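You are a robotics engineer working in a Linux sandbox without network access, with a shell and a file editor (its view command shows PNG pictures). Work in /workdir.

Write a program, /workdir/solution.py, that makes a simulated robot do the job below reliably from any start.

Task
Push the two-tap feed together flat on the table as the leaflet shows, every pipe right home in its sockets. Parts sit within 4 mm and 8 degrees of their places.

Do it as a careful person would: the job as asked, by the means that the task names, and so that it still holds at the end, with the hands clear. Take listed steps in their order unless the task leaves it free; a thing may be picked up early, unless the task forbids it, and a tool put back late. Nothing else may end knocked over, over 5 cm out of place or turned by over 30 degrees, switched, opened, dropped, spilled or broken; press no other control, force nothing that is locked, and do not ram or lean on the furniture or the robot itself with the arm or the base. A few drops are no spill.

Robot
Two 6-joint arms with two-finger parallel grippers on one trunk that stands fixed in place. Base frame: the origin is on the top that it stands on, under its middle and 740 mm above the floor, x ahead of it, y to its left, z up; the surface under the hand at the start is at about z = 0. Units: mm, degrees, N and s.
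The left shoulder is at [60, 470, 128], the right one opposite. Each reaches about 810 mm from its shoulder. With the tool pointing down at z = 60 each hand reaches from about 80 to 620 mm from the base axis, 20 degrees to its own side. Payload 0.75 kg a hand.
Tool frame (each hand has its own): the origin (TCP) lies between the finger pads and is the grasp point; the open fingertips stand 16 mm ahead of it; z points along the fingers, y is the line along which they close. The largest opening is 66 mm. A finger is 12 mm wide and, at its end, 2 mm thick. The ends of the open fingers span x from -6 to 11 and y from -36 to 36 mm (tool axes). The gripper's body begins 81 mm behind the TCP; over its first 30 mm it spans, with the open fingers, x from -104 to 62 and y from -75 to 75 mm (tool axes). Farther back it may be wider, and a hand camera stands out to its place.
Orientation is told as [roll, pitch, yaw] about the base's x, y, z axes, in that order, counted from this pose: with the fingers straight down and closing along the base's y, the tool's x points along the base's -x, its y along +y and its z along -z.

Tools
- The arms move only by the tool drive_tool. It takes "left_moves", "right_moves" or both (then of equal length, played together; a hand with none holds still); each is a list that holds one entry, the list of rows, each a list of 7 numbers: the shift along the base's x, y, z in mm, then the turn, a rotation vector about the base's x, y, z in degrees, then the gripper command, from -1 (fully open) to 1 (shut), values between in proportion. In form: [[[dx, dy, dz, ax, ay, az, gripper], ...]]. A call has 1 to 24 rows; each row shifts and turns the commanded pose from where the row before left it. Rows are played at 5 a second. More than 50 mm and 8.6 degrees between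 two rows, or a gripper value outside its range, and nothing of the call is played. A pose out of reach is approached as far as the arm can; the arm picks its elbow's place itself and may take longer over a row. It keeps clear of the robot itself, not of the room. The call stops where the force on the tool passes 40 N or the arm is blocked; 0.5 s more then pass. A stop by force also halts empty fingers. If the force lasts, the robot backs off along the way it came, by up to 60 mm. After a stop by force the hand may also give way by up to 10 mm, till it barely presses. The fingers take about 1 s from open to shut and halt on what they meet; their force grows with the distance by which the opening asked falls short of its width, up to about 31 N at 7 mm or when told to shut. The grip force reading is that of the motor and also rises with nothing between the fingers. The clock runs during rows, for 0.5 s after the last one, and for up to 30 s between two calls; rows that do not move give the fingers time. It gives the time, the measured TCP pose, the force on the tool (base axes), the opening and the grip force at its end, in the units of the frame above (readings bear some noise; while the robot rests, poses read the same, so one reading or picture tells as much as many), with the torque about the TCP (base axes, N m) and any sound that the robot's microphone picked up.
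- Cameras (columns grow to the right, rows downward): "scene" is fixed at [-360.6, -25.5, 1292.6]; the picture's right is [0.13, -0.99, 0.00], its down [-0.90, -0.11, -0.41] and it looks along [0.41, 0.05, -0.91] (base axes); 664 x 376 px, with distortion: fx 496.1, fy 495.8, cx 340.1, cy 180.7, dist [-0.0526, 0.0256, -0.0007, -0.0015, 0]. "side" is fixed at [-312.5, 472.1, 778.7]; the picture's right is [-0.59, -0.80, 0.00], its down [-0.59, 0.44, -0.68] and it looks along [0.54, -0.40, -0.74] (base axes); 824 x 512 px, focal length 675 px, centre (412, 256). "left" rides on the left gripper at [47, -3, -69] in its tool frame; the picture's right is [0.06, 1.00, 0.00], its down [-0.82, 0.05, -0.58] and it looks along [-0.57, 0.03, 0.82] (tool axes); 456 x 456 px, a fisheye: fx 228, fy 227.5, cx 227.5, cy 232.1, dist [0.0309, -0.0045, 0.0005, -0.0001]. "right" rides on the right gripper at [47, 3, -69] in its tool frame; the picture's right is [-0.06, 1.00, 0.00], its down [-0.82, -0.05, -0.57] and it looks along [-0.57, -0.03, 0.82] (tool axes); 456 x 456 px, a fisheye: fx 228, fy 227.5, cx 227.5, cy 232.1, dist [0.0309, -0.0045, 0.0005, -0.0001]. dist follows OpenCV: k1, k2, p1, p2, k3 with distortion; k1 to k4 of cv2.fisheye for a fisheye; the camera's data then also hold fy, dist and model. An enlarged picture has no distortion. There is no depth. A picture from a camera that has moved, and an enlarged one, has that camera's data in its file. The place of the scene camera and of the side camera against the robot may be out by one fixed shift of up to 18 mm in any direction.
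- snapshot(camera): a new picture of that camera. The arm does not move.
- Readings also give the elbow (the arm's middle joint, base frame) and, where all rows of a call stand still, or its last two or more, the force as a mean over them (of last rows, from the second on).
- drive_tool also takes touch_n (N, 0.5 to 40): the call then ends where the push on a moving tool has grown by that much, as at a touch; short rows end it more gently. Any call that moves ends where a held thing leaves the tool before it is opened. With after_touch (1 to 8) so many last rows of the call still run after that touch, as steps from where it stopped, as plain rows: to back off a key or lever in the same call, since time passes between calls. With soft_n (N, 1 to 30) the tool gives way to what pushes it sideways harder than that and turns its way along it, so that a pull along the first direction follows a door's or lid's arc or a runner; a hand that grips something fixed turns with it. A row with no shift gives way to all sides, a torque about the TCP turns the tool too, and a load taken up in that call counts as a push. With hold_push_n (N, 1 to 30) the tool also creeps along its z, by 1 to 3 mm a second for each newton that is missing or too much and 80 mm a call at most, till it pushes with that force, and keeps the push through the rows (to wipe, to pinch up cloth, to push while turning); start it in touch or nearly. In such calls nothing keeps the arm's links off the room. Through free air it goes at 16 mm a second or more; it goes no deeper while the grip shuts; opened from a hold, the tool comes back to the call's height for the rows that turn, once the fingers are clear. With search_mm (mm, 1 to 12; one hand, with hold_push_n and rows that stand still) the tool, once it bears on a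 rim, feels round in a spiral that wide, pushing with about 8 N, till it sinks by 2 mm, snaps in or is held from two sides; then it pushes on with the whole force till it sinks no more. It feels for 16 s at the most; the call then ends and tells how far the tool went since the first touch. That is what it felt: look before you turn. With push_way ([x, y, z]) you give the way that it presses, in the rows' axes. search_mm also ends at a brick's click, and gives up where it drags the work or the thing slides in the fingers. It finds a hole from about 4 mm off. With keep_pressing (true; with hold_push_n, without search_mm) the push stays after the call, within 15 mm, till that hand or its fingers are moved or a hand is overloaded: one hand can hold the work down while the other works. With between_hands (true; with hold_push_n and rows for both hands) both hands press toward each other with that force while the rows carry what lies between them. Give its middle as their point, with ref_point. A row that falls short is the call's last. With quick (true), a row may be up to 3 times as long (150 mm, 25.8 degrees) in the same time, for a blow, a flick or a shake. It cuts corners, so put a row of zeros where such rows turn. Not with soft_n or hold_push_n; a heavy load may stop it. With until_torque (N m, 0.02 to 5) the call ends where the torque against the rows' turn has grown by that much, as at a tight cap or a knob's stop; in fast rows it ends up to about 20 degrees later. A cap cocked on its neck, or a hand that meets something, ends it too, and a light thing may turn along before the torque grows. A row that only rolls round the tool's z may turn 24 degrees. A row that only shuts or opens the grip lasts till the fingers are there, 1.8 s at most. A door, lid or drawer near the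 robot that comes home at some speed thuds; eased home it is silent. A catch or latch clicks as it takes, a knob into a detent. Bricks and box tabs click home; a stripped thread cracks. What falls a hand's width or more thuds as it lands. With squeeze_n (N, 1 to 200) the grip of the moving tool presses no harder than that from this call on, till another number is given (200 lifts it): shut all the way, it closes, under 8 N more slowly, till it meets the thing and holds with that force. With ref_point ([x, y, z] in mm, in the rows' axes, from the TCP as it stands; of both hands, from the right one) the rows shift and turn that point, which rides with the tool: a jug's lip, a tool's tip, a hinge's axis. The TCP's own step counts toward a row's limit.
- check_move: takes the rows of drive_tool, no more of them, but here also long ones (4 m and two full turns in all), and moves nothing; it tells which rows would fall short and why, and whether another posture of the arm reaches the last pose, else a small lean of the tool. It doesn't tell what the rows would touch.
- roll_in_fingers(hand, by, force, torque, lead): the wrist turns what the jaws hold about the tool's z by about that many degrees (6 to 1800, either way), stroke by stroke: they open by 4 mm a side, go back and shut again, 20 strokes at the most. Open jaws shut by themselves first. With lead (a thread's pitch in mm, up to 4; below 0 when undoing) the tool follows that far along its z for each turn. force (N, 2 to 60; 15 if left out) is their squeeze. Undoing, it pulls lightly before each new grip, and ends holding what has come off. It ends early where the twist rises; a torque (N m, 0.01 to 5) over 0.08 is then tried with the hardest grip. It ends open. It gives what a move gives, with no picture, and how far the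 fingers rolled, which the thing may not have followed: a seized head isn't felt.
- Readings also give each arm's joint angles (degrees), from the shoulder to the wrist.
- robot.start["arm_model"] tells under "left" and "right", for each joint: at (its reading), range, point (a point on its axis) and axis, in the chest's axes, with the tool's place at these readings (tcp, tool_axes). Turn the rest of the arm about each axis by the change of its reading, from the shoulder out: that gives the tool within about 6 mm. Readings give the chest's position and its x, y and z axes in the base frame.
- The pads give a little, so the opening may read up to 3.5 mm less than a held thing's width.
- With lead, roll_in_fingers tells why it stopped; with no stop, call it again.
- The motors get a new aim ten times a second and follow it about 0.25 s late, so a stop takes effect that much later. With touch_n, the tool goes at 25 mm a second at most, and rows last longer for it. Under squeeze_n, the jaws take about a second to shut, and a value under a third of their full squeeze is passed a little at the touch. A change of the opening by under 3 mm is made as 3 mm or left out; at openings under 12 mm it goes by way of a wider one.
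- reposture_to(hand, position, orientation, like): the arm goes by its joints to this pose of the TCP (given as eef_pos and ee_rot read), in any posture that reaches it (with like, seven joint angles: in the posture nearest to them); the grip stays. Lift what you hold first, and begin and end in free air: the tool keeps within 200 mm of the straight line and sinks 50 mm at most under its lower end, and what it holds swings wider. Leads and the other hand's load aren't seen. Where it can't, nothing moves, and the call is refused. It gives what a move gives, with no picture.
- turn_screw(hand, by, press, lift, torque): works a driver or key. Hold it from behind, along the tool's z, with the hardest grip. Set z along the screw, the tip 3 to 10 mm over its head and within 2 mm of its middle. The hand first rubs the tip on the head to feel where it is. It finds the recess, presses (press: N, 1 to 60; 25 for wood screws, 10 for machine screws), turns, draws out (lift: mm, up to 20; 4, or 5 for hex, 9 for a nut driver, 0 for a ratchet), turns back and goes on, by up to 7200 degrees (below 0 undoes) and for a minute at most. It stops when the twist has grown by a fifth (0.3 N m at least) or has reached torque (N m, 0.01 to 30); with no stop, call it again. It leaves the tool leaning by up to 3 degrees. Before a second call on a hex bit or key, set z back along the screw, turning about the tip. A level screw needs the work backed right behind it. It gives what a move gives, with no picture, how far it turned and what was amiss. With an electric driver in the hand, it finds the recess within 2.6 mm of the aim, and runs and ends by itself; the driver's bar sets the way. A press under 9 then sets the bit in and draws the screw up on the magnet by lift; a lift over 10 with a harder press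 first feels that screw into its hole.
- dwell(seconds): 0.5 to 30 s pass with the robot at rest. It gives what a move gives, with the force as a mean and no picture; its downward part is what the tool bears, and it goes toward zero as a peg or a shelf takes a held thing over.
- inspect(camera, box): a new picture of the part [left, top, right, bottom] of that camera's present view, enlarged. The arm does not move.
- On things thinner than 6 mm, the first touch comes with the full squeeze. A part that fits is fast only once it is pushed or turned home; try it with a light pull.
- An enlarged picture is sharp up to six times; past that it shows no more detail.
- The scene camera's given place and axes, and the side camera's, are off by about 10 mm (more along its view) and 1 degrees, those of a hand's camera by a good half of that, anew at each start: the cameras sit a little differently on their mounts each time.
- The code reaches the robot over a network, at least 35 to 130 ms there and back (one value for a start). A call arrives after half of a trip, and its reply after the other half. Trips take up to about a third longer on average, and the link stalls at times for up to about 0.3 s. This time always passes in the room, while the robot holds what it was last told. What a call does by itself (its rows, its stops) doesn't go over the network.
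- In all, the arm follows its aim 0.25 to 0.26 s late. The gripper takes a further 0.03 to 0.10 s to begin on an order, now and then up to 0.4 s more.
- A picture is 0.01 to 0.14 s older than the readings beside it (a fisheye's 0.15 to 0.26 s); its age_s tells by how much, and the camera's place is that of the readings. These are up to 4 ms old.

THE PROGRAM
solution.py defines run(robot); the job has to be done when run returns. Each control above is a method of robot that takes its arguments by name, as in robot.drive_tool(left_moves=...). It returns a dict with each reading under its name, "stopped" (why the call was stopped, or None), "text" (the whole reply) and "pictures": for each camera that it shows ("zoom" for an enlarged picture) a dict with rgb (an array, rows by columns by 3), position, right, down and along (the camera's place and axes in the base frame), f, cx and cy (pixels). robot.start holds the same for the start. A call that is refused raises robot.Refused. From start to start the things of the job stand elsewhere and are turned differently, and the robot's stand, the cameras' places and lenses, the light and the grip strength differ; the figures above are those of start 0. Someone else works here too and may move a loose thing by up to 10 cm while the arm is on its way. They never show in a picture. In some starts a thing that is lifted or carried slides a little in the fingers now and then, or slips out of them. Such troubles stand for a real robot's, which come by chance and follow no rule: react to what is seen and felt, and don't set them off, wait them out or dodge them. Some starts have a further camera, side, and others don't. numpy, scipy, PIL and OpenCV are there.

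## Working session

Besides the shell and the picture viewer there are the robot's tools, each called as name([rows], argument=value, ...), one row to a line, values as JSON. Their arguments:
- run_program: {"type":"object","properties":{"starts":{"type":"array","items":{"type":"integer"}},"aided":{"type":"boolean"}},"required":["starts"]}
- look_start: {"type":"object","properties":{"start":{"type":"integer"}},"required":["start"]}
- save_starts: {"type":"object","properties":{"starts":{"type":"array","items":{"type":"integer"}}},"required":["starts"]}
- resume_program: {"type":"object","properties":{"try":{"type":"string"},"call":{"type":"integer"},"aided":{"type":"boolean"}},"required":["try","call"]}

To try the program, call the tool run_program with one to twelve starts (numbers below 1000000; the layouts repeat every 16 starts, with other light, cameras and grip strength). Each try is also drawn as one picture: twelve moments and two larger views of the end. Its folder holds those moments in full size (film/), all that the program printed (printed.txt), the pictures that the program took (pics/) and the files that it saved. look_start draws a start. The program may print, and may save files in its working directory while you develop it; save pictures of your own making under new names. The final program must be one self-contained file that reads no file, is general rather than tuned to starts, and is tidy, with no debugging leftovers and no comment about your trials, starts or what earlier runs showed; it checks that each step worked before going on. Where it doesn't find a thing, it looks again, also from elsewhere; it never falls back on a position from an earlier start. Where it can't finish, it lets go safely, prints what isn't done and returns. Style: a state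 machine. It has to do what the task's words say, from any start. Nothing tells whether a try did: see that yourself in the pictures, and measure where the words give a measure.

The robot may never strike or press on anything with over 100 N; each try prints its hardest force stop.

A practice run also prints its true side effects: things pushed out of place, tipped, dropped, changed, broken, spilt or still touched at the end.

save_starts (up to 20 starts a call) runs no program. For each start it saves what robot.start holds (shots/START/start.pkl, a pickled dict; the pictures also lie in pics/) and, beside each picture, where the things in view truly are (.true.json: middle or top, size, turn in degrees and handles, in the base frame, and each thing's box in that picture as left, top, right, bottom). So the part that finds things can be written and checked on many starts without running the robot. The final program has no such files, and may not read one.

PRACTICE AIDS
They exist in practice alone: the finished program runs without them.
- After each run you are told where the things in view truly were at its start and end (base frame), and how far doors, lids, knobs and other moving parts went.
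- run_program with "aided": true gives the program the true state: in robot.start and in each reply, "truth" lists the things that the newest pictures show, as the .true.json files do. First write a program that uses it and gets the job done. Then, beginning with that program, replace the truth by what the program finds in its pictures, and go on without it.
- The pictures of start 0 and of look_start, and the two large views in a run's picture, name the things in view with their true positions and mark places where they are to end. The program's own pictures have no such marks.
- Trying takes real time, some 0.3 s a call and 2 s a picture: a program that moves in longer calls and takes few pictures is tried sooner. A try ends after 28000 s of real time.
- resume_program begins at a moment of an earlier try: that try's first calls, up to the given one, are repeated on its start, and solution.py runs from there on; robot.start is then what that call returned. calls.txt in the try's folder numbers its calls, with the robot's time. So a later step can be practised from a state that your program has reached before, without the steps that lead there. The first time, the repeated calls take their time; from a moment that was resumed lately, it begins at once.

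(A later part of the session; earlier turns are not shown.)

View /workdir/tmp/sc0.png

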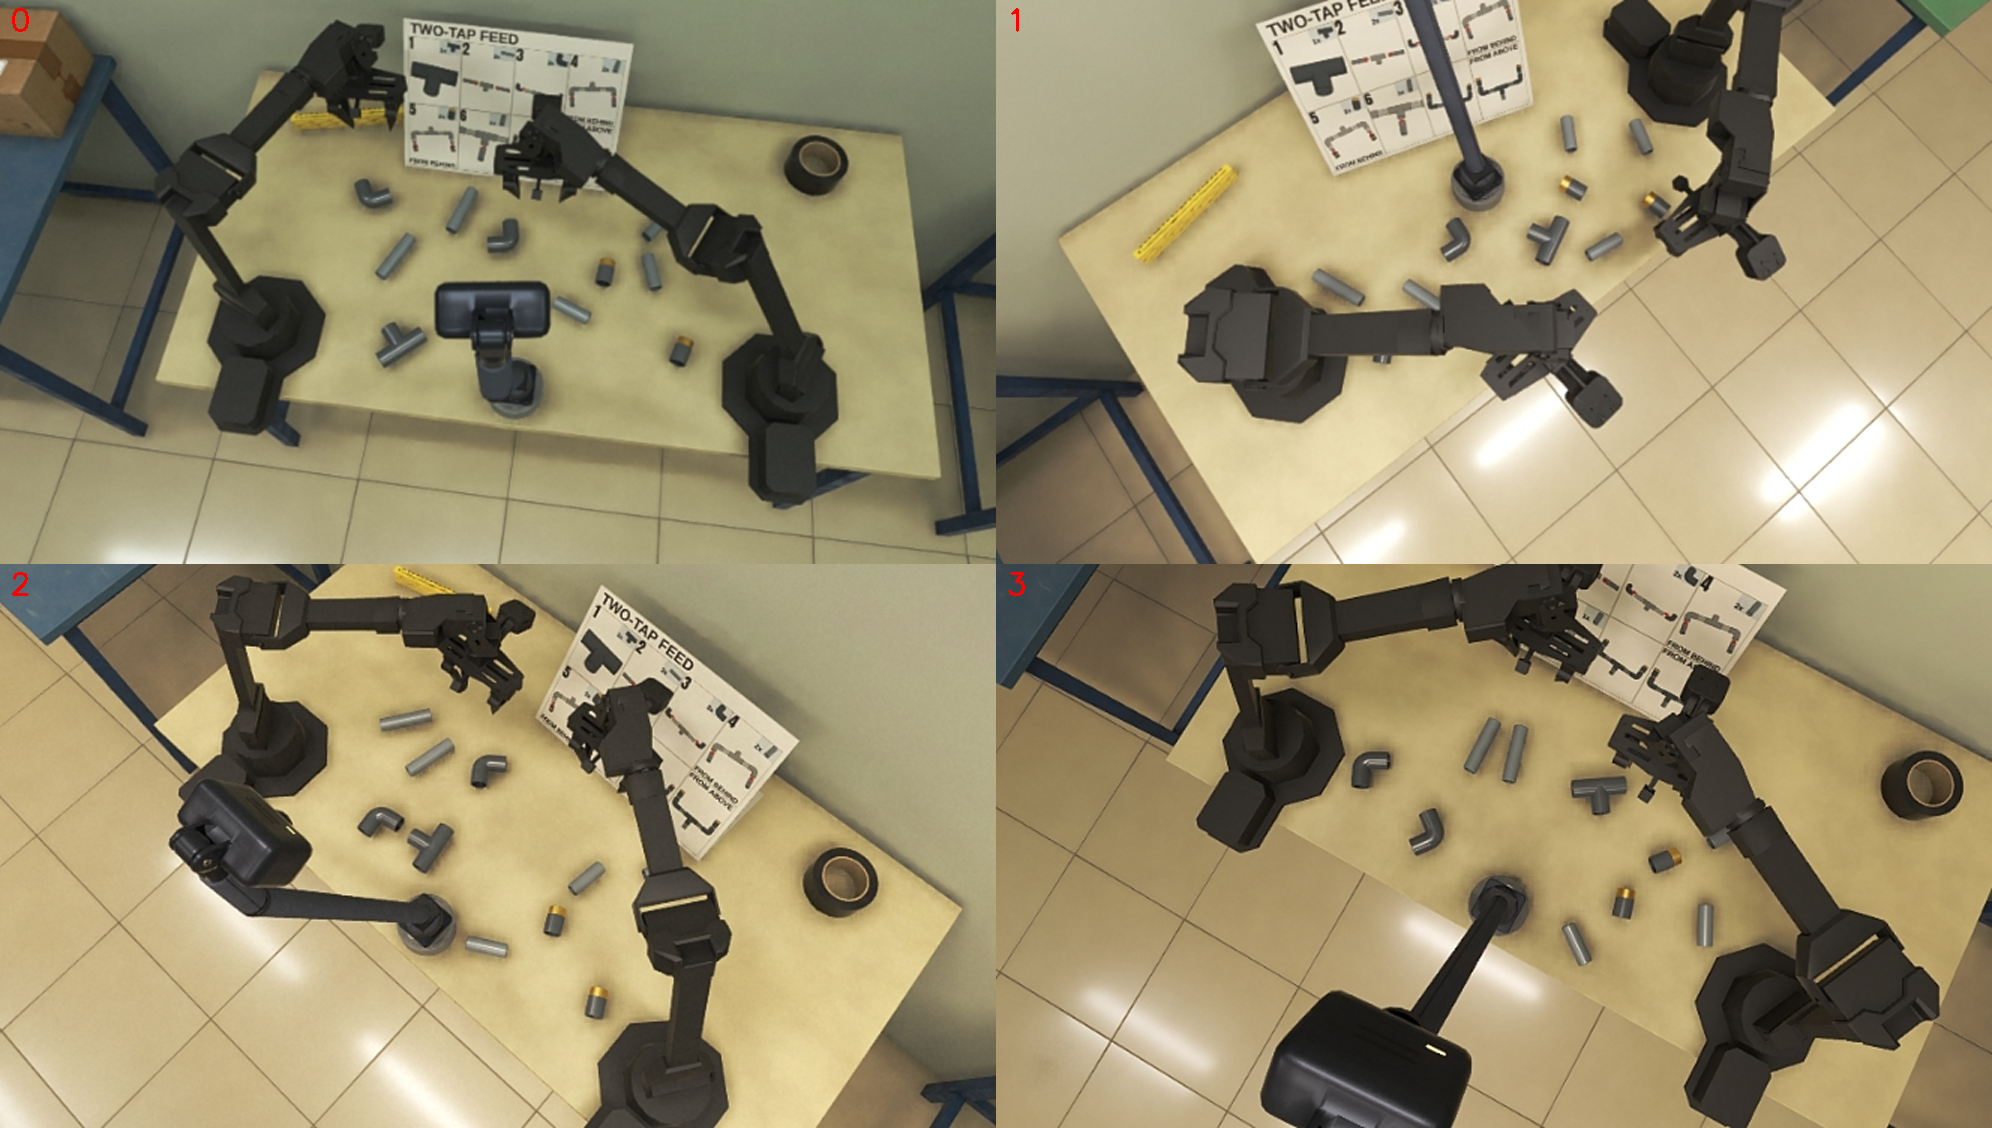

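View /workdir/tmp/sc1.png

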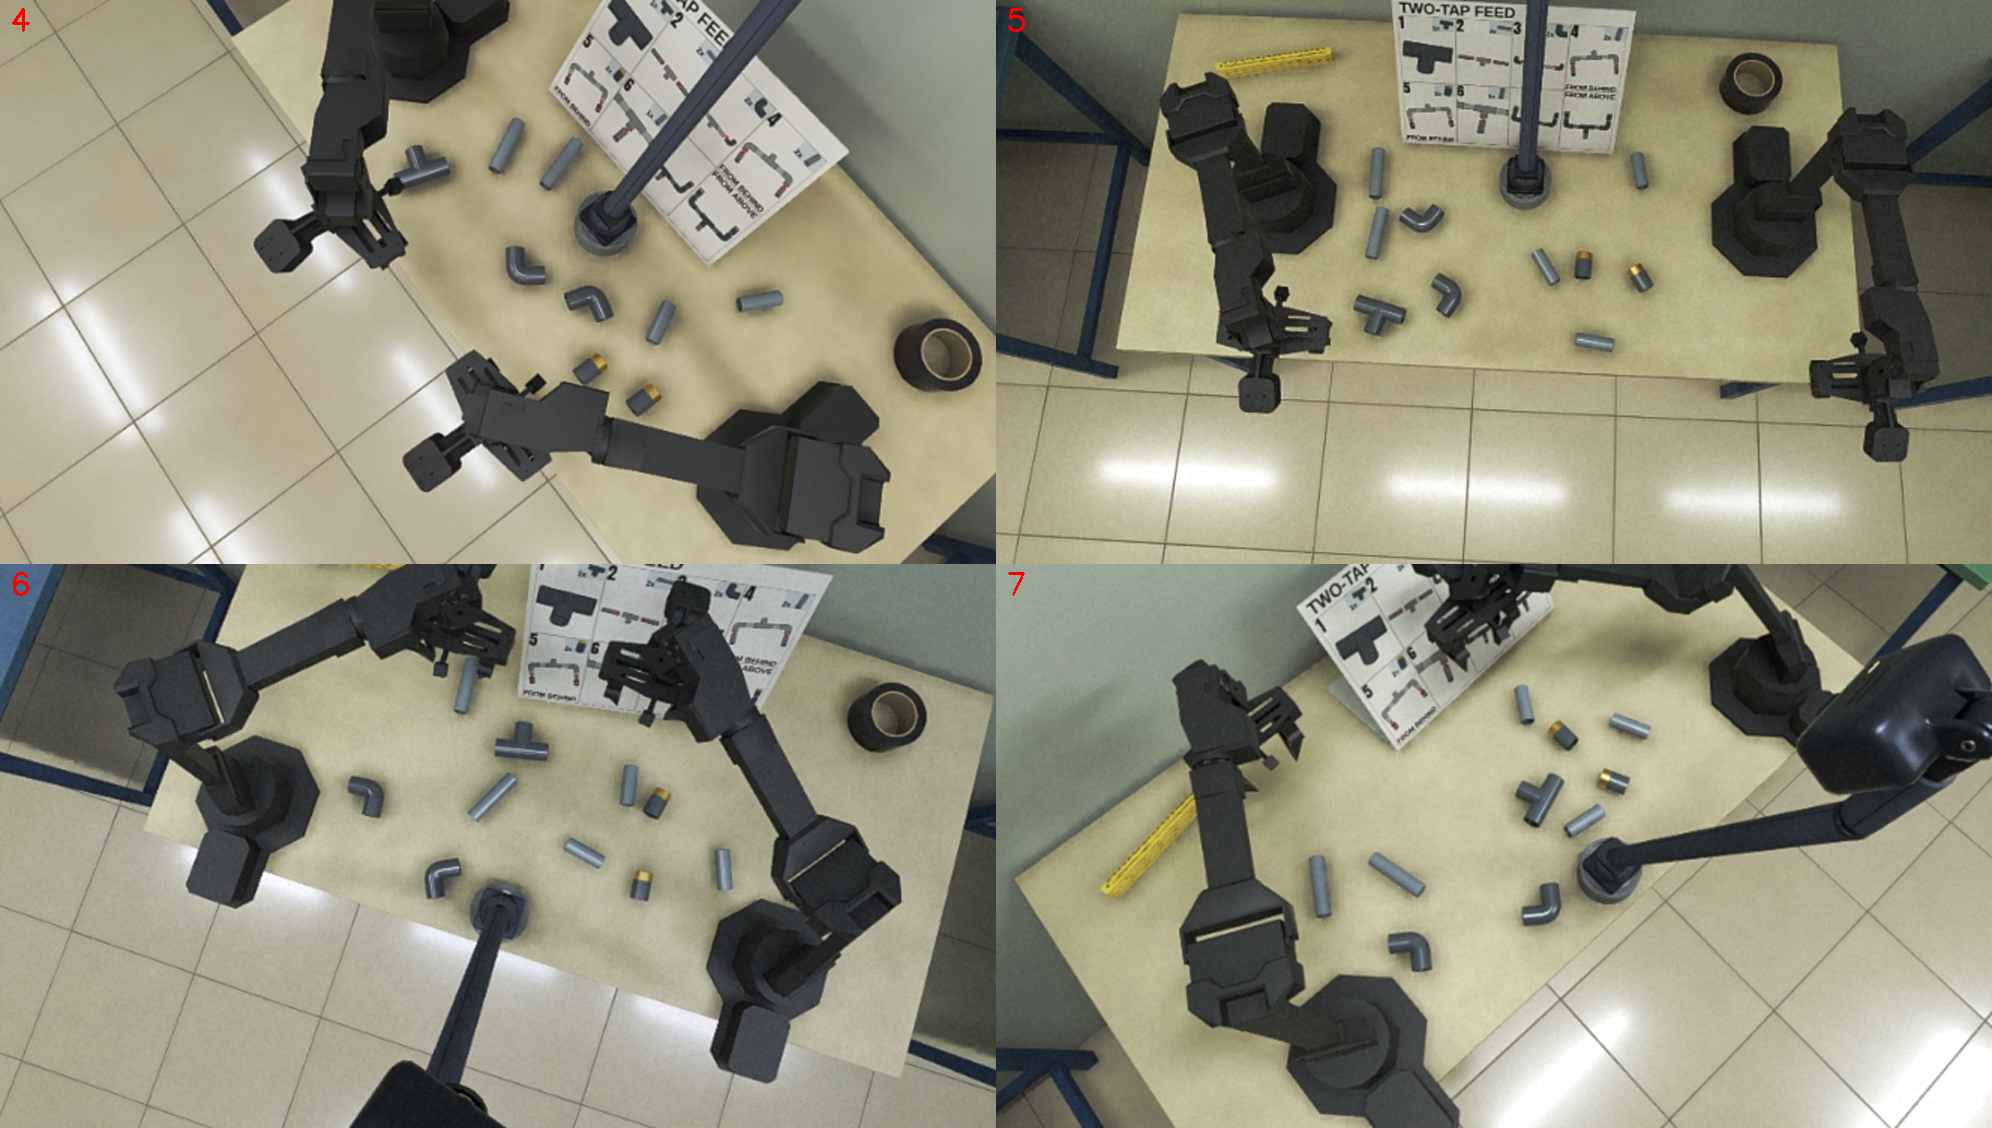

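View /workdir/tmp/sc2.png

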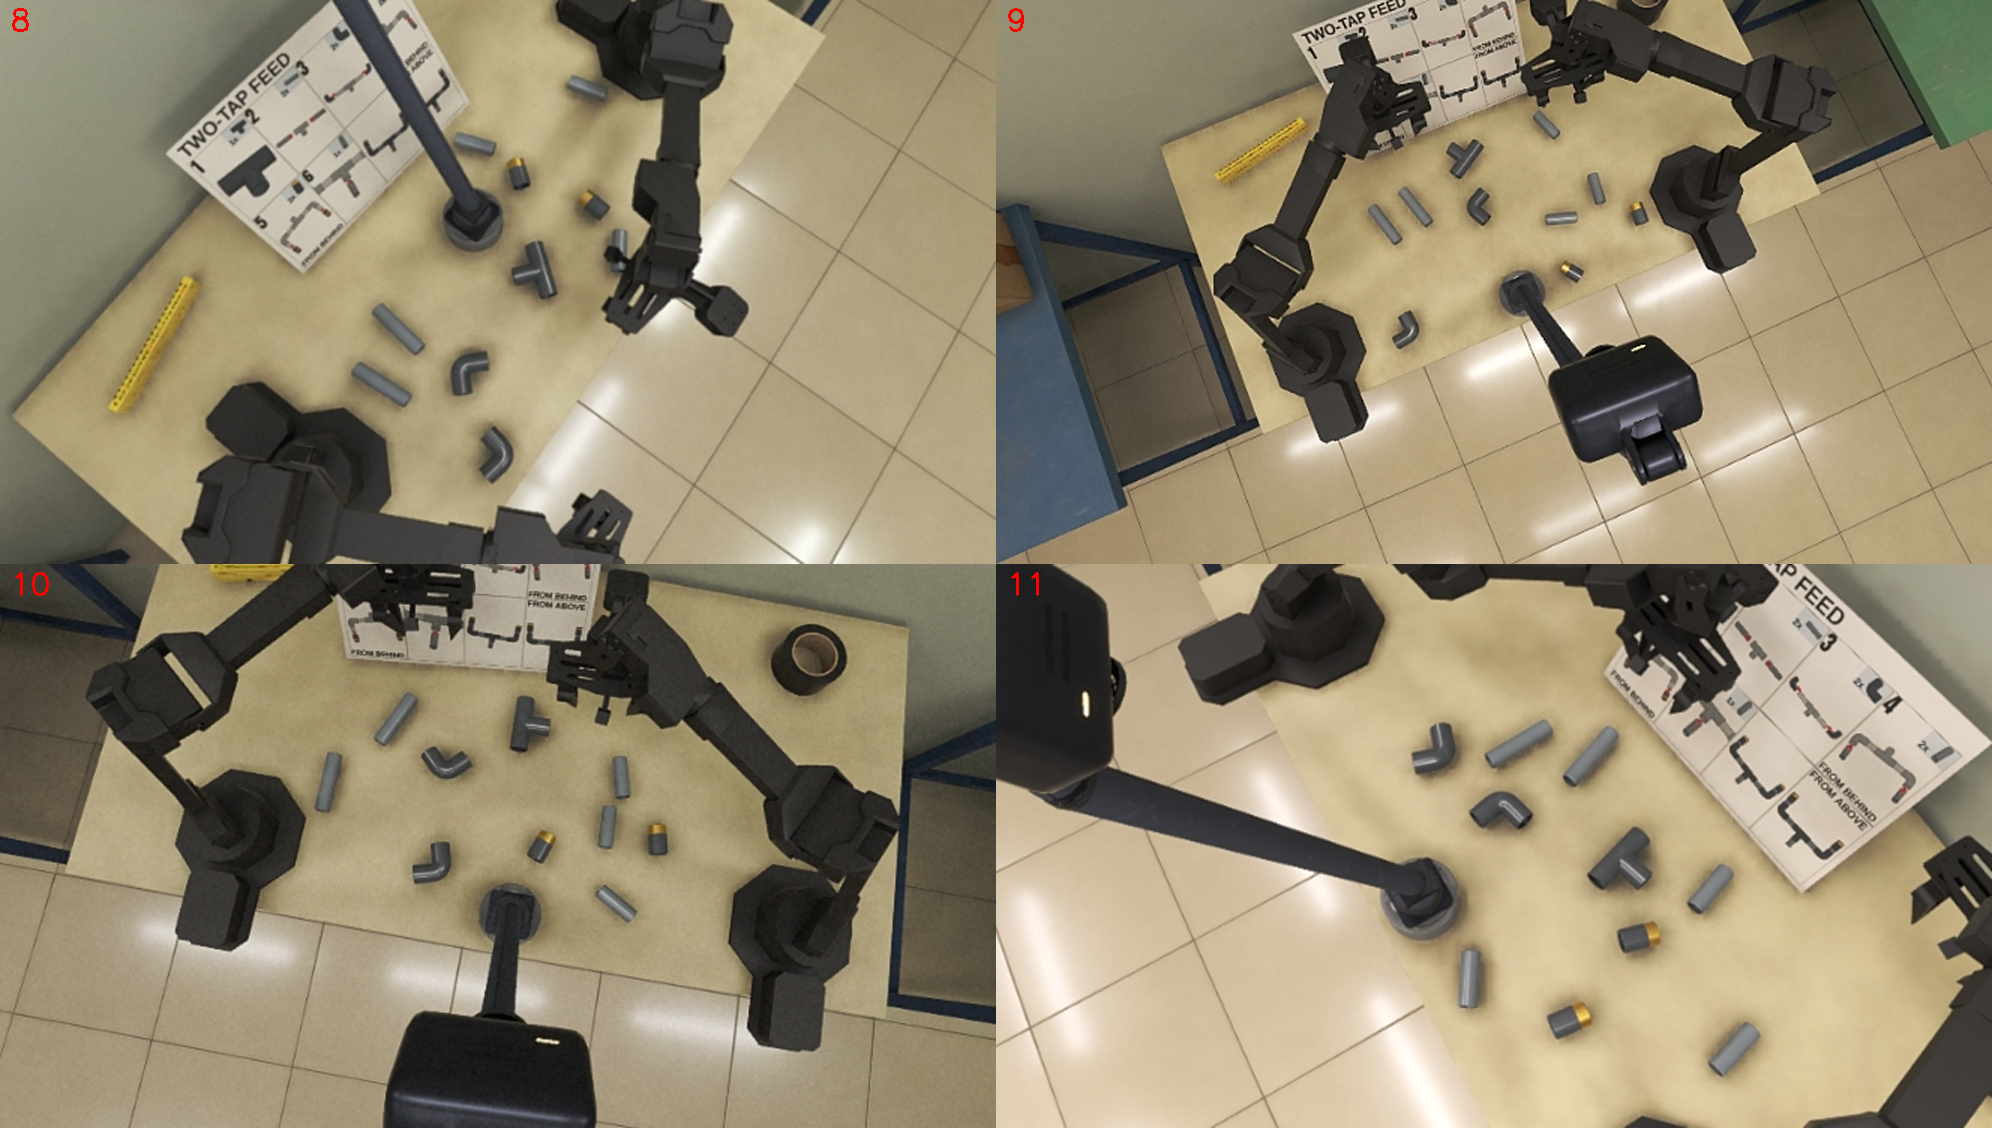

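View /workdir/tmp/sc3.png

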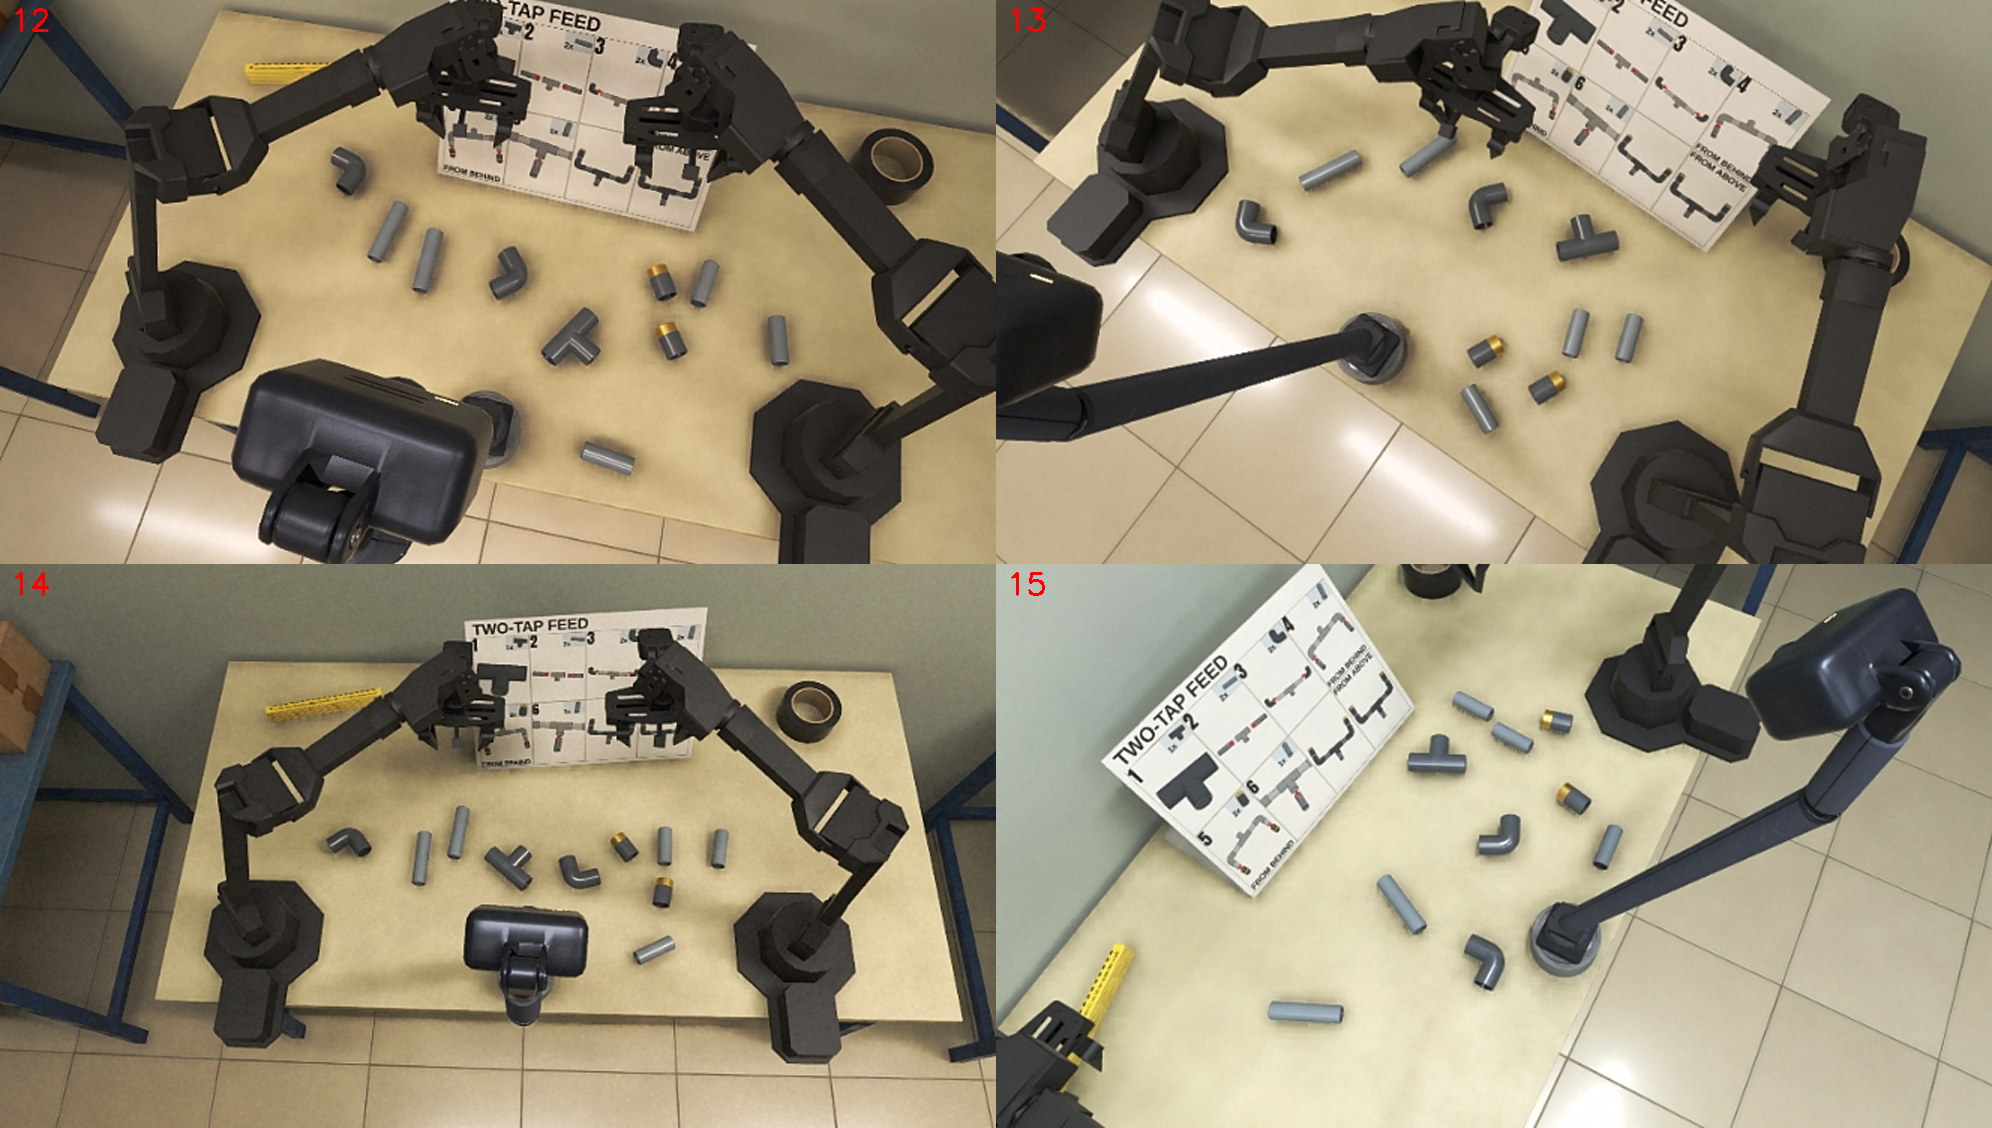

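```bash
cd /workdir; python3 -c "
import json,glob
for s in range(16):
    th={}
    for f in glob.glob(f'shots/{s}/pics/*.true.json'):
        for t in json.load(open(f))['things']:
            th[(t['name'],tuple(t['centre']))]=t
    print(s, '; '.join(f\"{t['name'].replace('feed ','').replace('brass-ended ','').replace(' pipe','').replace('two-tap ','')} {t['centre'][0]:.0f},{t['centre'][1]:.0f},{t['yaw']:.0f}\" for k,t in sorted(th.items())))
"
cat > solution.py <<'E'
import numpy as np, cv2
def run(robot):
    r=robot.start
    for cam in ('scene','side'):
        print(cam)
    p=r['pictures']['scene']
    for i,b in enumerate([[60,0,290,230],[65,90,150,175],[110,60,195,145],[150,30,235,115],[180,0,265,85],[125,140,210,225],[160,110,245,195],[200,75,285,160]]):
        z=robot.inspect(camera='scene',box=b)
        print(z['text'][-300:], {k:(v if k!='rgb' else v.shape) for k,v in z['pictures']['zoom'].items()})
E
```

```text
0 socket 107,-290,-109; socket 248,-142,-98; elbow 299,60,11; elbow 363,329,-63; tee 64,223,-48; folding rule 538,420,-78; long 233,259,-115; long 350,149,-107; short 164,-86,-172; short 262,-229,-74; short 363,-237,-126; leaflet 535,70,-91
1 socket 115,140,110; socket 239,246,101; elbow 60,-102,175; elbow 131,-328,-133; tee 159,35,117; long 4,-323,112; long 121,-206,109; short 21,207,58; short 113,318,71; short 240,112,24
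2 socket 91,-305,-63; socket 153,-162,-63; elbow 84,199,-171; elbow 295,121,-144; tee 109,107,10; folding rule 538,470,-78; long 243,225,-101; long 271,318,-125; short 42,-102,-120; short 251,-153,-98; short 355,-244,-117; leaflet 524,-83,-95
3 socket 106,-183,-74; socket 204,-212,-130; elbow 50,170,53; elbow 99,310,-152; tee 250,-61,123; folding rule 538,420,-78; long 231,161,-88; long 245,103,-74; short 8,-145,174; short 139,-323,-65; short 299,-287,-121; leaflet 521,66,-91
4 socket 133,260,89; socket 169,171,89; elbow 105,89,-17; elbow 149,-24,145; tee 184,-274,163; long -12,-131,107; long 42,-214,118; short -122,256,62; short 31,183,115; short 266,192,54
5 socket 160,117,86; socket 180,225,121; elbow 80,-195,146; elbow 231,-140,-119; tee 280,-262,-104; long -8,-291,91; long 115,-279,83; short -39,224,100; short 167,46,122; short 306,141,23
6 socket 118,-218,-84; socket 263,-202,-102; elbow 25,111,-154; elbow 118,283,96; tee 296,55,-78; folding rule 538,420,-78; long 185,73,-117; long 363,181,-84; short 142,-107,-161; short 189,-347,-69; short 279,-147,-80; leaflet 503,-101,-80
7 socket 109,-121,-65; socket 231,-116,-90; elbow 32,118,-36; elbow 114,322,56; tee 177,-2,-70; folding rule 538,520,-78; long 227,259,-76; long 295,365,-119; short 91,-34,-157; short 166,-219,-65; short 323,-108,-122; leaflet 522,-82,-84
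8 socket 10,115,51; socket 147,145,84; elbow 148,-207,-45; elbow 253,-286,169; tee 131,-14,142; long 11,-218,83; long 46,-304,95; short -85,117,109; short 12,325,103; short 227,104,62
9 socket 3,-122,-55; socket 63,-317,-94; elbow 28,268,7; elbow 218,7,-154; tee 346,1,-58; folding rule 538,420,-78; long 266,222,-76; long 277,143,-74; short 122,-151,-167; short 154,-254,-98; short 338,-209,-71; leaflet 530,-1,-90
10 socket 121,-33,-110; socket 167,-224,-80; elbow 62,140,16; elbow 238,151,-45; tee 328,19,-178; folding rule 538,520,-78; long 167,341,-90; long 298,251,-113; short 50,-170,-179; short 175,-137,-89; short 265,-148,-77; leaflet 515,164,-84
11 socket 85,-228,-98; socket 217,-184,-106; duct tape 538,-550,-90; elbow 118,185,72; elbow 151,54,-168; tee 258,-97,-165; long 227,133,-87; long 304,65,-70; short 4,-121,178; short 241,-361,-77; short 335,-179,-73; leaflet 514,-25,-84
12 socket 180,-237,-59; socket 268,-212,-63; elbow 237,18,39; elbow 361,308,72; tee 150,-104,147; folding rule 538,420,-78; long 235,142,-90; long 270,214,-100; short -3,-172,-157; short 213,-392,-82; short 281,-277,-101; leaflet 476,-49,-93
13 socket 90,-140,-116; socket 96,-244,-116; duct tape 538,-550,-90; elbow 57,268,-62; elbow 283,-14,-132; tee 324,-167,-44; long 194,228,-117; long 304,116,-106; short 16,-179,-175; short 187,-236,-73; short 226,-306,-75; leaflet 520,-135,-93
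14 socket 154,-242,-101; socket 241,-174,-55; elbow 189,-92,-75; elbow 236,335,127; tee 205,27,-131; folding rule 538,420,-78; long 211,198,-92; long 265,132,-97; short 49,-222,-123; short 243,-352,-101; short 246,-250,-94; leaflet 515,-95,-85
15 socket 89,-222,-104; socket 177,-346,-78; elbow 91,82,2; elbow 163,-108,-63; tee 322,-193,-155; folding rule 538,420,-78; long 241,60,-116; long 277,261,-66; short 6,-171,-146; short 230,-282,-95; short 319,-309,-95; leaflet 524,-64,-95
```

run_program(starts=[15])

```text
start 15: the program ran to its end; ended at 1 s after 8 calls; force stops 0; side effects: none; picture: runs/002_start15/film.png
truly, at the start (base frame, mm): feed tee middle [322.0, -193.0, 16.0], turned -155.0 degrees; long pipe middle [241.0, 60.0, 13.0], turned -116.0 degrees; feed elbow middle [91.0, 82.0, 16.0], turned 2.0 degrees; short pipe middle [230.0, -282.0, 13.0], turned -95.0 degrees; brass-ended socket middle [89.0, -222.0, 16.0], turned -104.0 degrees; long pipe middle [277.0, 261.0, 13.0], turned -66.0 degrees; feed elbow middle [163.0, -108.0, 16.0], turned -63.0 degrees; short pipe middle [319.0, -309.0, 13.0], turned -95.0 degrees; brass-ended socket middle [177.0, -346.0, 16.0], turned -78.0 degrees; short pipe middle [6.0, -171.0, 13.0], turned -146.0 degrees; folding rule middle [538.0, 420.0, 17.0], turned -78.0 degrees; two-tap feed leaflet middle [524.0, -64.0, 133.0], turned -95.0 degrees
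truly, at the end (base frame, mm): feed tee middle [322.0, -193.0, 16.0], turned -155.0 degrees; long pipe middle [241.0, 60.0, 13.0], turned -116.0 degrees; feed elbow middle [91.0, 82.0, 16.0], turned 2.0 degrees; short pipe middle [230.0, -282.0, 13.0], turned -95.0 degrees; brass-ended socket middle [89.0, -222.0, 16.0], turned -104.0 degrees; long pipe middle [277.0, 261.0, 13.0], turned -66.0 degrees; feed elbow middle [163.0, -108.0, 16.0], turned -63.0 degrees; short pipe middle [319.0, -309.0, 13.0], turned -95.0 degrees; brass-ended socket middle [177.0, -346.0, 16.0], turned -78.0 degrees; short pipe middle [6.0, -171.0, 13.0], turned -146.0 degrees; folding rule middle [538.0, 420.0, 17.0], turned -78.0 degrees; two-tap feed leaflet middle [524.0, -64.0, 133.0], turned -95.0 degrees
scene
side
1.61 times; it has an f, cx and cy of its own {'position': array([ -66.6,  324.4, 1034.2]), 'right': array([-0.8831, -0.4692,  0.    ]), 'down': array([-0.4204,  0.7912, -0.4441]), 'along': array([ 0.2084, -0.3922, -0.896 ]), 'f': 783.2, 'cx': 573.9, 'cy': 295.9, 'age_s': 0.118, 'rgb': (377, 664, 3)}
4.37 times; it has an f, cx and cy of its own {'position': array([ -66.6,  324.4, 1034.2]), 'right': array([-0.8831, -0.4692,  0.    ]), 'down': array([-0.4204,  0.7912, -0.4441]), 'along': array([ 0.2084, -0.3922, -0.896 ]), 'f': 2125.3, 'cx': 1358.5, 'cy': 401.3, 'age_s': 0.124, 'rgb': (377, 664, 3)}
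4.37 times; it has an f, cx and cy of its own {'position': array([ -66.6,  324.4, 1034.2]), 'right': array([-0.8831, -0.4692,  0.    ]), 'down': array([-0.4204,  0.7912, -0.4441]), 'along': array([ 0.2084, -0.3922, -0.896 ]), 'f': 2125.3, 'cx': 1158.1, 'cy': 533.1, 'age_s': 0.11, 'rgb': (377, 664, 3)}
4.36 times; it has an f, cx and cy of its own {'position': array([ -66.6,  324.4, 1034.2]), 'right': array([-0.8831, -0.4692,  0.    ]), 'down': array([-0.4204,  0.7912, -0.4441]), 'along': array([ 0.2084, -0.3922, -0.896 ]), 'f': 2121.0, 'cx': 979.9, 'cy': 664.0, 'age_s': 0.097, 'rgb': (377, 664, 3)}
4.35 times; it has an f, cx and cy of its own {'position': array([ -66.6,  324.4, 1034.2]), 'right': array([-0.8831, -0.4692,  0.    ]), 'down': array([-0.4204,  0.7912, -0.4441]), 'along': array([ 0.2084, -0.3922, -0.896 ]), 'f': 2116.9, 'cx': 847.1, 'cy': 794.3, 'age_s': 0.093, 'rgb': (377, 664, 3)}
4.39 times; it has an f, cx and cy of its own {'position': array([ -66.6,  324.4, 1034.2]), 'right': array([-0.8831, -0.4692,  0.    ]), 'down': array([-0.4204,  0.7912, -0.4441]), 'along': array([ 0.2084, -0.3922, -0.896 ]), 'f': 2135.9, 'cx': 1094.3, 'cy': 179.8, 'age_s': 0.112, 'rgb': (377, 664, 3)}
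4.40 times; it has an f, cx and cy of its own {'position': array([ -66.6,  324.4, 1034.2]), 'right': array([-0.8831, -0.4692,  0.    ]), 'down': array([-0.4204,  0.7912, -0.4441]), 'along': array([ 0.2084, -0.3922, -0.896 ]), 'f': 2140.2, 'cx': 940.0, 'cy': 312.9, 'age_s': 0.108, 'rgb': (377, 664, 3)}
4.40 times; it has an f, cx and cy of its own {'position': array([ -66.6,  324.4, 1034.2]), 'right': array([-0.8831, -0.4692,  0.    ]), 'down': array([-0.4204,  0.7912, -0.4441]), 'along': array([ 0.2084, -0.3922, -0.896 ]), 'f': 2142.4, 'cx': 763.1, 'cy': 468.0, 'age_s': 0.104, 'rgb': (377, 664, 3)}
```

```bash
cd /workdir; ls -R runs/002_start15 | head -50; cat runs/002_start15/calls.txt; python3 -c "
import cv2,glob,numpy as np
f=sorted(glob.glob('runs/002_start15/pics/*zoom.png'))
ims=[cv2.imread(x) for x in f]
m=np.vstack([np.hstack(ims[i:i+2]) for i in range(0,8,2)])
cv2.imwrite('tmp/leaf.png',m)
"
```

```text
runs/002_start15:
calls.txt
film
film.png
pics
printed.txt
solution.py

runs/002_start15/film:
00_0s.png
01_0s.png
02_0s.png
03_0s.png
04_0s.png
05_0s.png
06_1s.png
07_1s.png
08_1s.png
09_1s.png
10_1s.png
11_1s.png

runs/002_start15/pics:
000_left.json
000_left.png
000_right.json
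000_right.png
000_scene.json
000_scene.png
000_side.json
000_side.png
001_zoom.json
001_zoom.png
002_zoom.json
002_zoom.png
003_zoom.json
003_zoom.png
004_zoom.json
004_zoom.png
005_zoom.json
005_zoom.png
006_zoom.json
006_zoom.png
007_zoom.json
007_zoom.png
008_zoom.json
008_zoom.png
1 0.1 s inspect
2 0.2 s inspect
3 0.4 s inspect
4 0.5 s inspect
5 0.6 s inspect
6 0.7 s inspect
7 0.9 s inspect
8 1.0 s inspect
```

View /workdir/tmp/leaf.png

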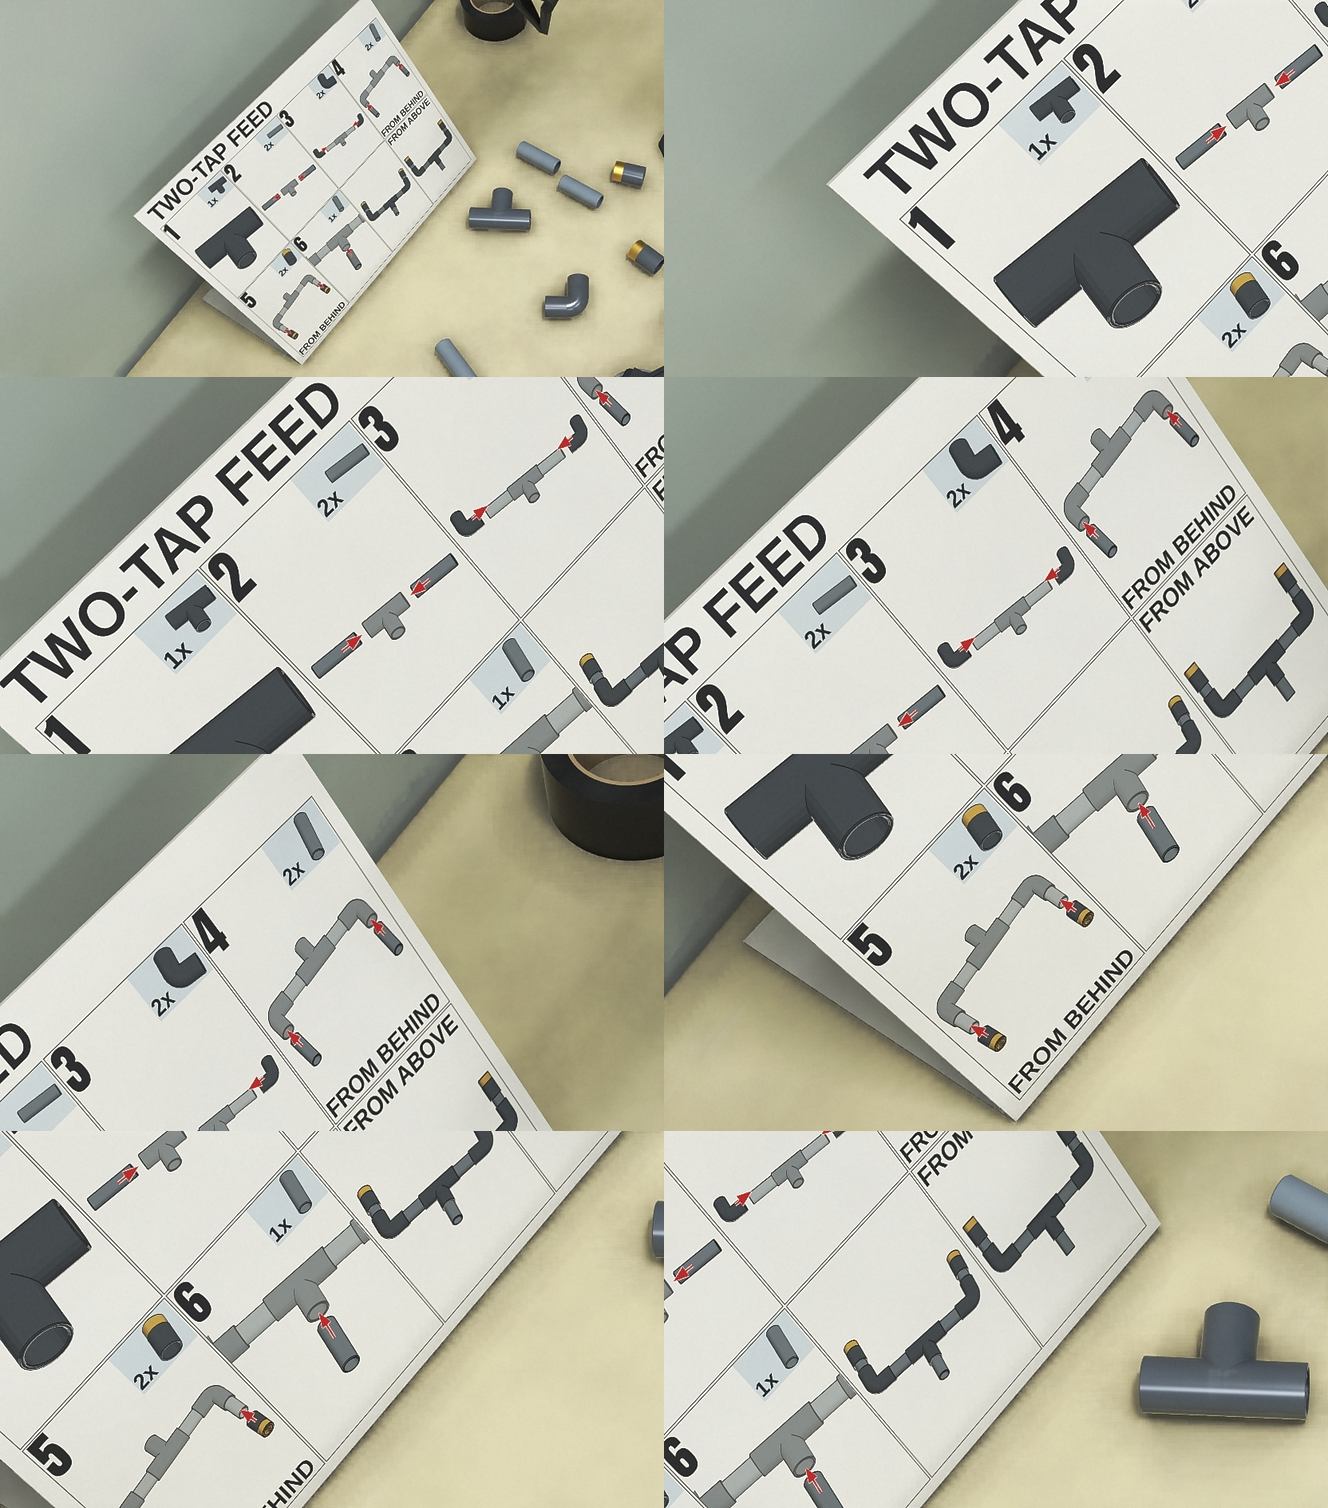

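```bash
cd /workdir
cat > solution.py <<'E'
import numpy as np, cv2, time
def show(r,tag):
    print('-----',tag, r['stopped'], list(r.get('pictures',{})), [k for k in r if k not in ('text',)] if tag=='a' else '')
    print(r['text'])
def run(robot):
    r=robot.start
    print(r['text']); print(r.keys())
    t=time.time()
    r=robot.drive_tool(left_moves=[[[-20,-40,0,0,0,8,-1]]*5]); show(r,'a'); print(time.time()-t)
    print(r.get('truth'))
    r=robot.drive_tool(left_moves=[[[0,0,0,0,0,0,-1]]*3]); show(r,'b'); print(time.time()-t)
    r=robot.drive_tool(left_moves=[[[0,0,0,0,0,0,-1]]*3]); print(r['left_eef_pos'],r['left_ee_rot'])
    for i in range(6):
        r=robot.drive_tool(left_moves=[[[0,0,2,0,0,0,-1]]]); print(r['left_eef_pos'],r['left_ee_rot'],r['left_contact_force'])
    for i in range(6):
        r=robot.drive_tool(left_moves=[[[0,0,-2,0,0,0,-1]]]); print(r['left_eef_pos'],r['left_ee_rot'],r['left_contact_force'])
    print(time.time()-t)
    r=robot.check_move(left_moves=[[[0,-100,-100,0,0,50,-1]]]); print(r)
    r=robot.check_move(left_moves=[[[0,-100,-100,0,0,150,-1]]]); print(r)
    r=robot.dwell(seconds=1); show(r,'dwell'); print(time.time()-t)
    r=robot.snapshot(camera='left'); show(r,'snap'); print(time.time()-t)
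    r=robot.inspect(camera='left',box=[150,100,300,250]); show(r,'insp'); print(time.time()-t)
    print({k:(v if k!='rgb' else v.shape) for k,v in r['pictures']['zoom'].items()})
E
```

```text
(no output)
```

run_program(starts=[15], aided=true)

```text
start 15: the program ran to its end; ended at 16 s after 20 calls; force stops 0; side effects: none; picture: runs/003_start15/film.png
truly, at the start (base frame, mm): feed tee middle [322.0, -193.0, 16.0], turned -155.0 degrees; long pipe middle [241.0, 60.0, 13.0], turned -116.0 degrees; feed elbow middle [91.0, 82.0, 16.0], turned 2.0 degrees; short pipe middle [230.0, -282.0, 13.0], turned -95.0 degrees; brass-ended socket middle [89.0, -222.0, 16.0], turned -104.0 degrees; long pipe middle [277.0, 261.0, 13.0], turned -66.0 degrees; feed elbow middle [163.0, -108.0, 16.0], turned -63.0 degrees; short pipe middle [319.0, -309.0, 13.0], turned -95.0 degrees; brass-ended socket middle [177.0, -346.0, 16.0], turned -78.0 degrees; short pipe middle [6.0, -171.0, 13.0], turned -146.0 degrees; folding rule middle [538.0, 420.0, 17.0], turned -78.0 degrees; two-tap feed leaflet middle [524.0, -64.0, 133.0], turned -95.0 degrees
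truly, at the end (base frame, mm): feed tee middle [322.0, -193.0, 16.0], turned -155.0 degrees; long pipe middle [241.0, 60.0, 13.0], turned -116.0 degrees; feed elbow middle [91.0, 82.0, 16.0], turned 2.0 degrees; short pipe middle [230.0, -282.0, 13.0], turned -95.0 degrees; brass-ended socket middle [89.0, -222.0, 16.0], turned -104.0 degrees; long pipe middle [277.0, 261.0, 13.0], turned -66.0 degrees; feed elbow middle [163.0, -108.0, 16.0], turned -63.0 degrees; short pipe middle [319.0, -309.0, 13.0], turned -95.0 degrees; brass-ended socket middle [177.0, -346.0, 16.0], turned -78.0 degrees; short pipe middle [6.0, -171.0, 13.0], turned -146.0 degrees; folding rule middle [538.0, 420.0, 17.0], turned -78.0 degrees; two-tap feed leaflet middle [524.0, -64.0, 133.0], turned -95.0 degrees
yaw': 2.0, 'tilt': 0, 'foot_top_z': [0.0, 32.0]}, {'name': 'short pipe', 'centre': [230.0, -282.0, 13.0], 'size': [26.0, 26.0, 70.0], 'yaw': -95.0, 'tilt': 90, 'foot_top_z': [0.0, 26.0]}, {'name': 'brass-ended socket', 'centre': [89.0, -222.0, 16.0], 'size': [32.0, 32.0, 48.0], 'yaw': -104.0, 'tilt': 90, 'foot_top_z': [0.0, 32.0]}, {'name': 'long pipe', 'centre': [277.0, 261.0, 13.0], 'size': [26.0, 26.0, 100.0], 'yaw': -66.0, 'tilt': 90, 'foot_top_z': [0.0, 26.0]}, {'name': 'feed elbow', 'centre': [163.0, -108.0, 16.0], 'size': [63.0, 63.0, 32.0], 'yaw': -63.0, 'tilt': 0, 'foot_top_z': [0.0, 32.0]}, {'name': 'short pipe', 'centre': [319.0, -309.0, 13.0], 'size': [26.0, 26.0, 70.0], 'yaw': -95.0, 'tilt': 90, 'foot_top_z': [0.0, 26.0]}, {'name': 'brass-ended socket', 'centre': [177.0, -346.0, 16.0], 'size': [32.0, 32.0, 48.0], 'yaw': -78.0, 'tilt': 90, 'foot_top_z': [0.0, 32.0]}, {'name': 'short pipe', 'centre': [6.0, -171.0, 13.0], 'size': [26.0, 26.0, 70.0], 'yaw': -146.0, 'tilt':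 90, 'foot_top_z': [0.0, 26.0]}, {'name': 'folding rule', 'centre': [538.0, 420.0, 17.0], 'size': [235.0, 17.0, 34.0], 'yaw': -78.0, 'tilt': 0, 'foot_top_z': [0.0, 34.0]}, {'name': 'two-tap feed leaflet', 'centre': [524.0, -64.0, 133.0], 'size': [420.0, 193.0, 265.0], 'yaw': -95.0, 'tilt': 0, 'foot_top_z': [0.0, 265.0]}], 'pictures': {}}
----- dwell None [] 
t: 15.9
left_eef_pos: [295.7, 270.9, 206.1]
left_ee_rot: [0.7, -0.1, 39.8]
left_contact_force: [-0.3, 0.4, 1.5]
left_mean force: [-0.52, 0.09, 1.32]
left_moment: [0.09, 0.1, 0.0]
left_grip_width: 66.0
left_grip_force: 0.0
left_joint angles: [40.3, -8.9, 0.0, 104.2, -0.1, 85.4, 80.1]
left_elbow: [68.8, 462.0, 433.9]
right_eef_pos: [289.4, -302.7, 347.6]
right_ee_rot: [-0.6, 0.4, 0.0]
right_contact_force: [-0.4, 0.2, 1.6]
right_mean force: [0.26, 0.36, 0.64]
right_moment: [-0.03, 0.06, 0.01]
right_grip_width: 66.0
right_grip_force: 0.1
right_joint angles: [36.2, -9.6, 0.0, 77.4, -0.2, 112.9, 36.1]
right_elbow: [67.0, -465.0, 434.0]
chest position: [0.1, 0.0, 127.9]
chest axes: [[1.0, 0.0, 0.0], [0.0, 1.0, 0.0], [0.0, 0.0, 1.0]]
7.263848304748535
----- snap None ['left'] 
taken
7.8755269050598145
----- insp None ['zoom'] 
2.62 times; it has an f, cx and cy of its own
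8.393921852111816
{'position': array([261.4, 237.5, 274.8]), 'right': array([-0.6848,  0.7286,  0.0113]), 'down': array([0.5997, 0.5547, 0.5768]), 'along': array([ 0.414 ,  0.4017, -0.8169]), 'f': 596.9, 'cx': 236.1, 'cy': 405.2, 'age_s': 0.2, 'rgb': (456, 456, 3)}
```

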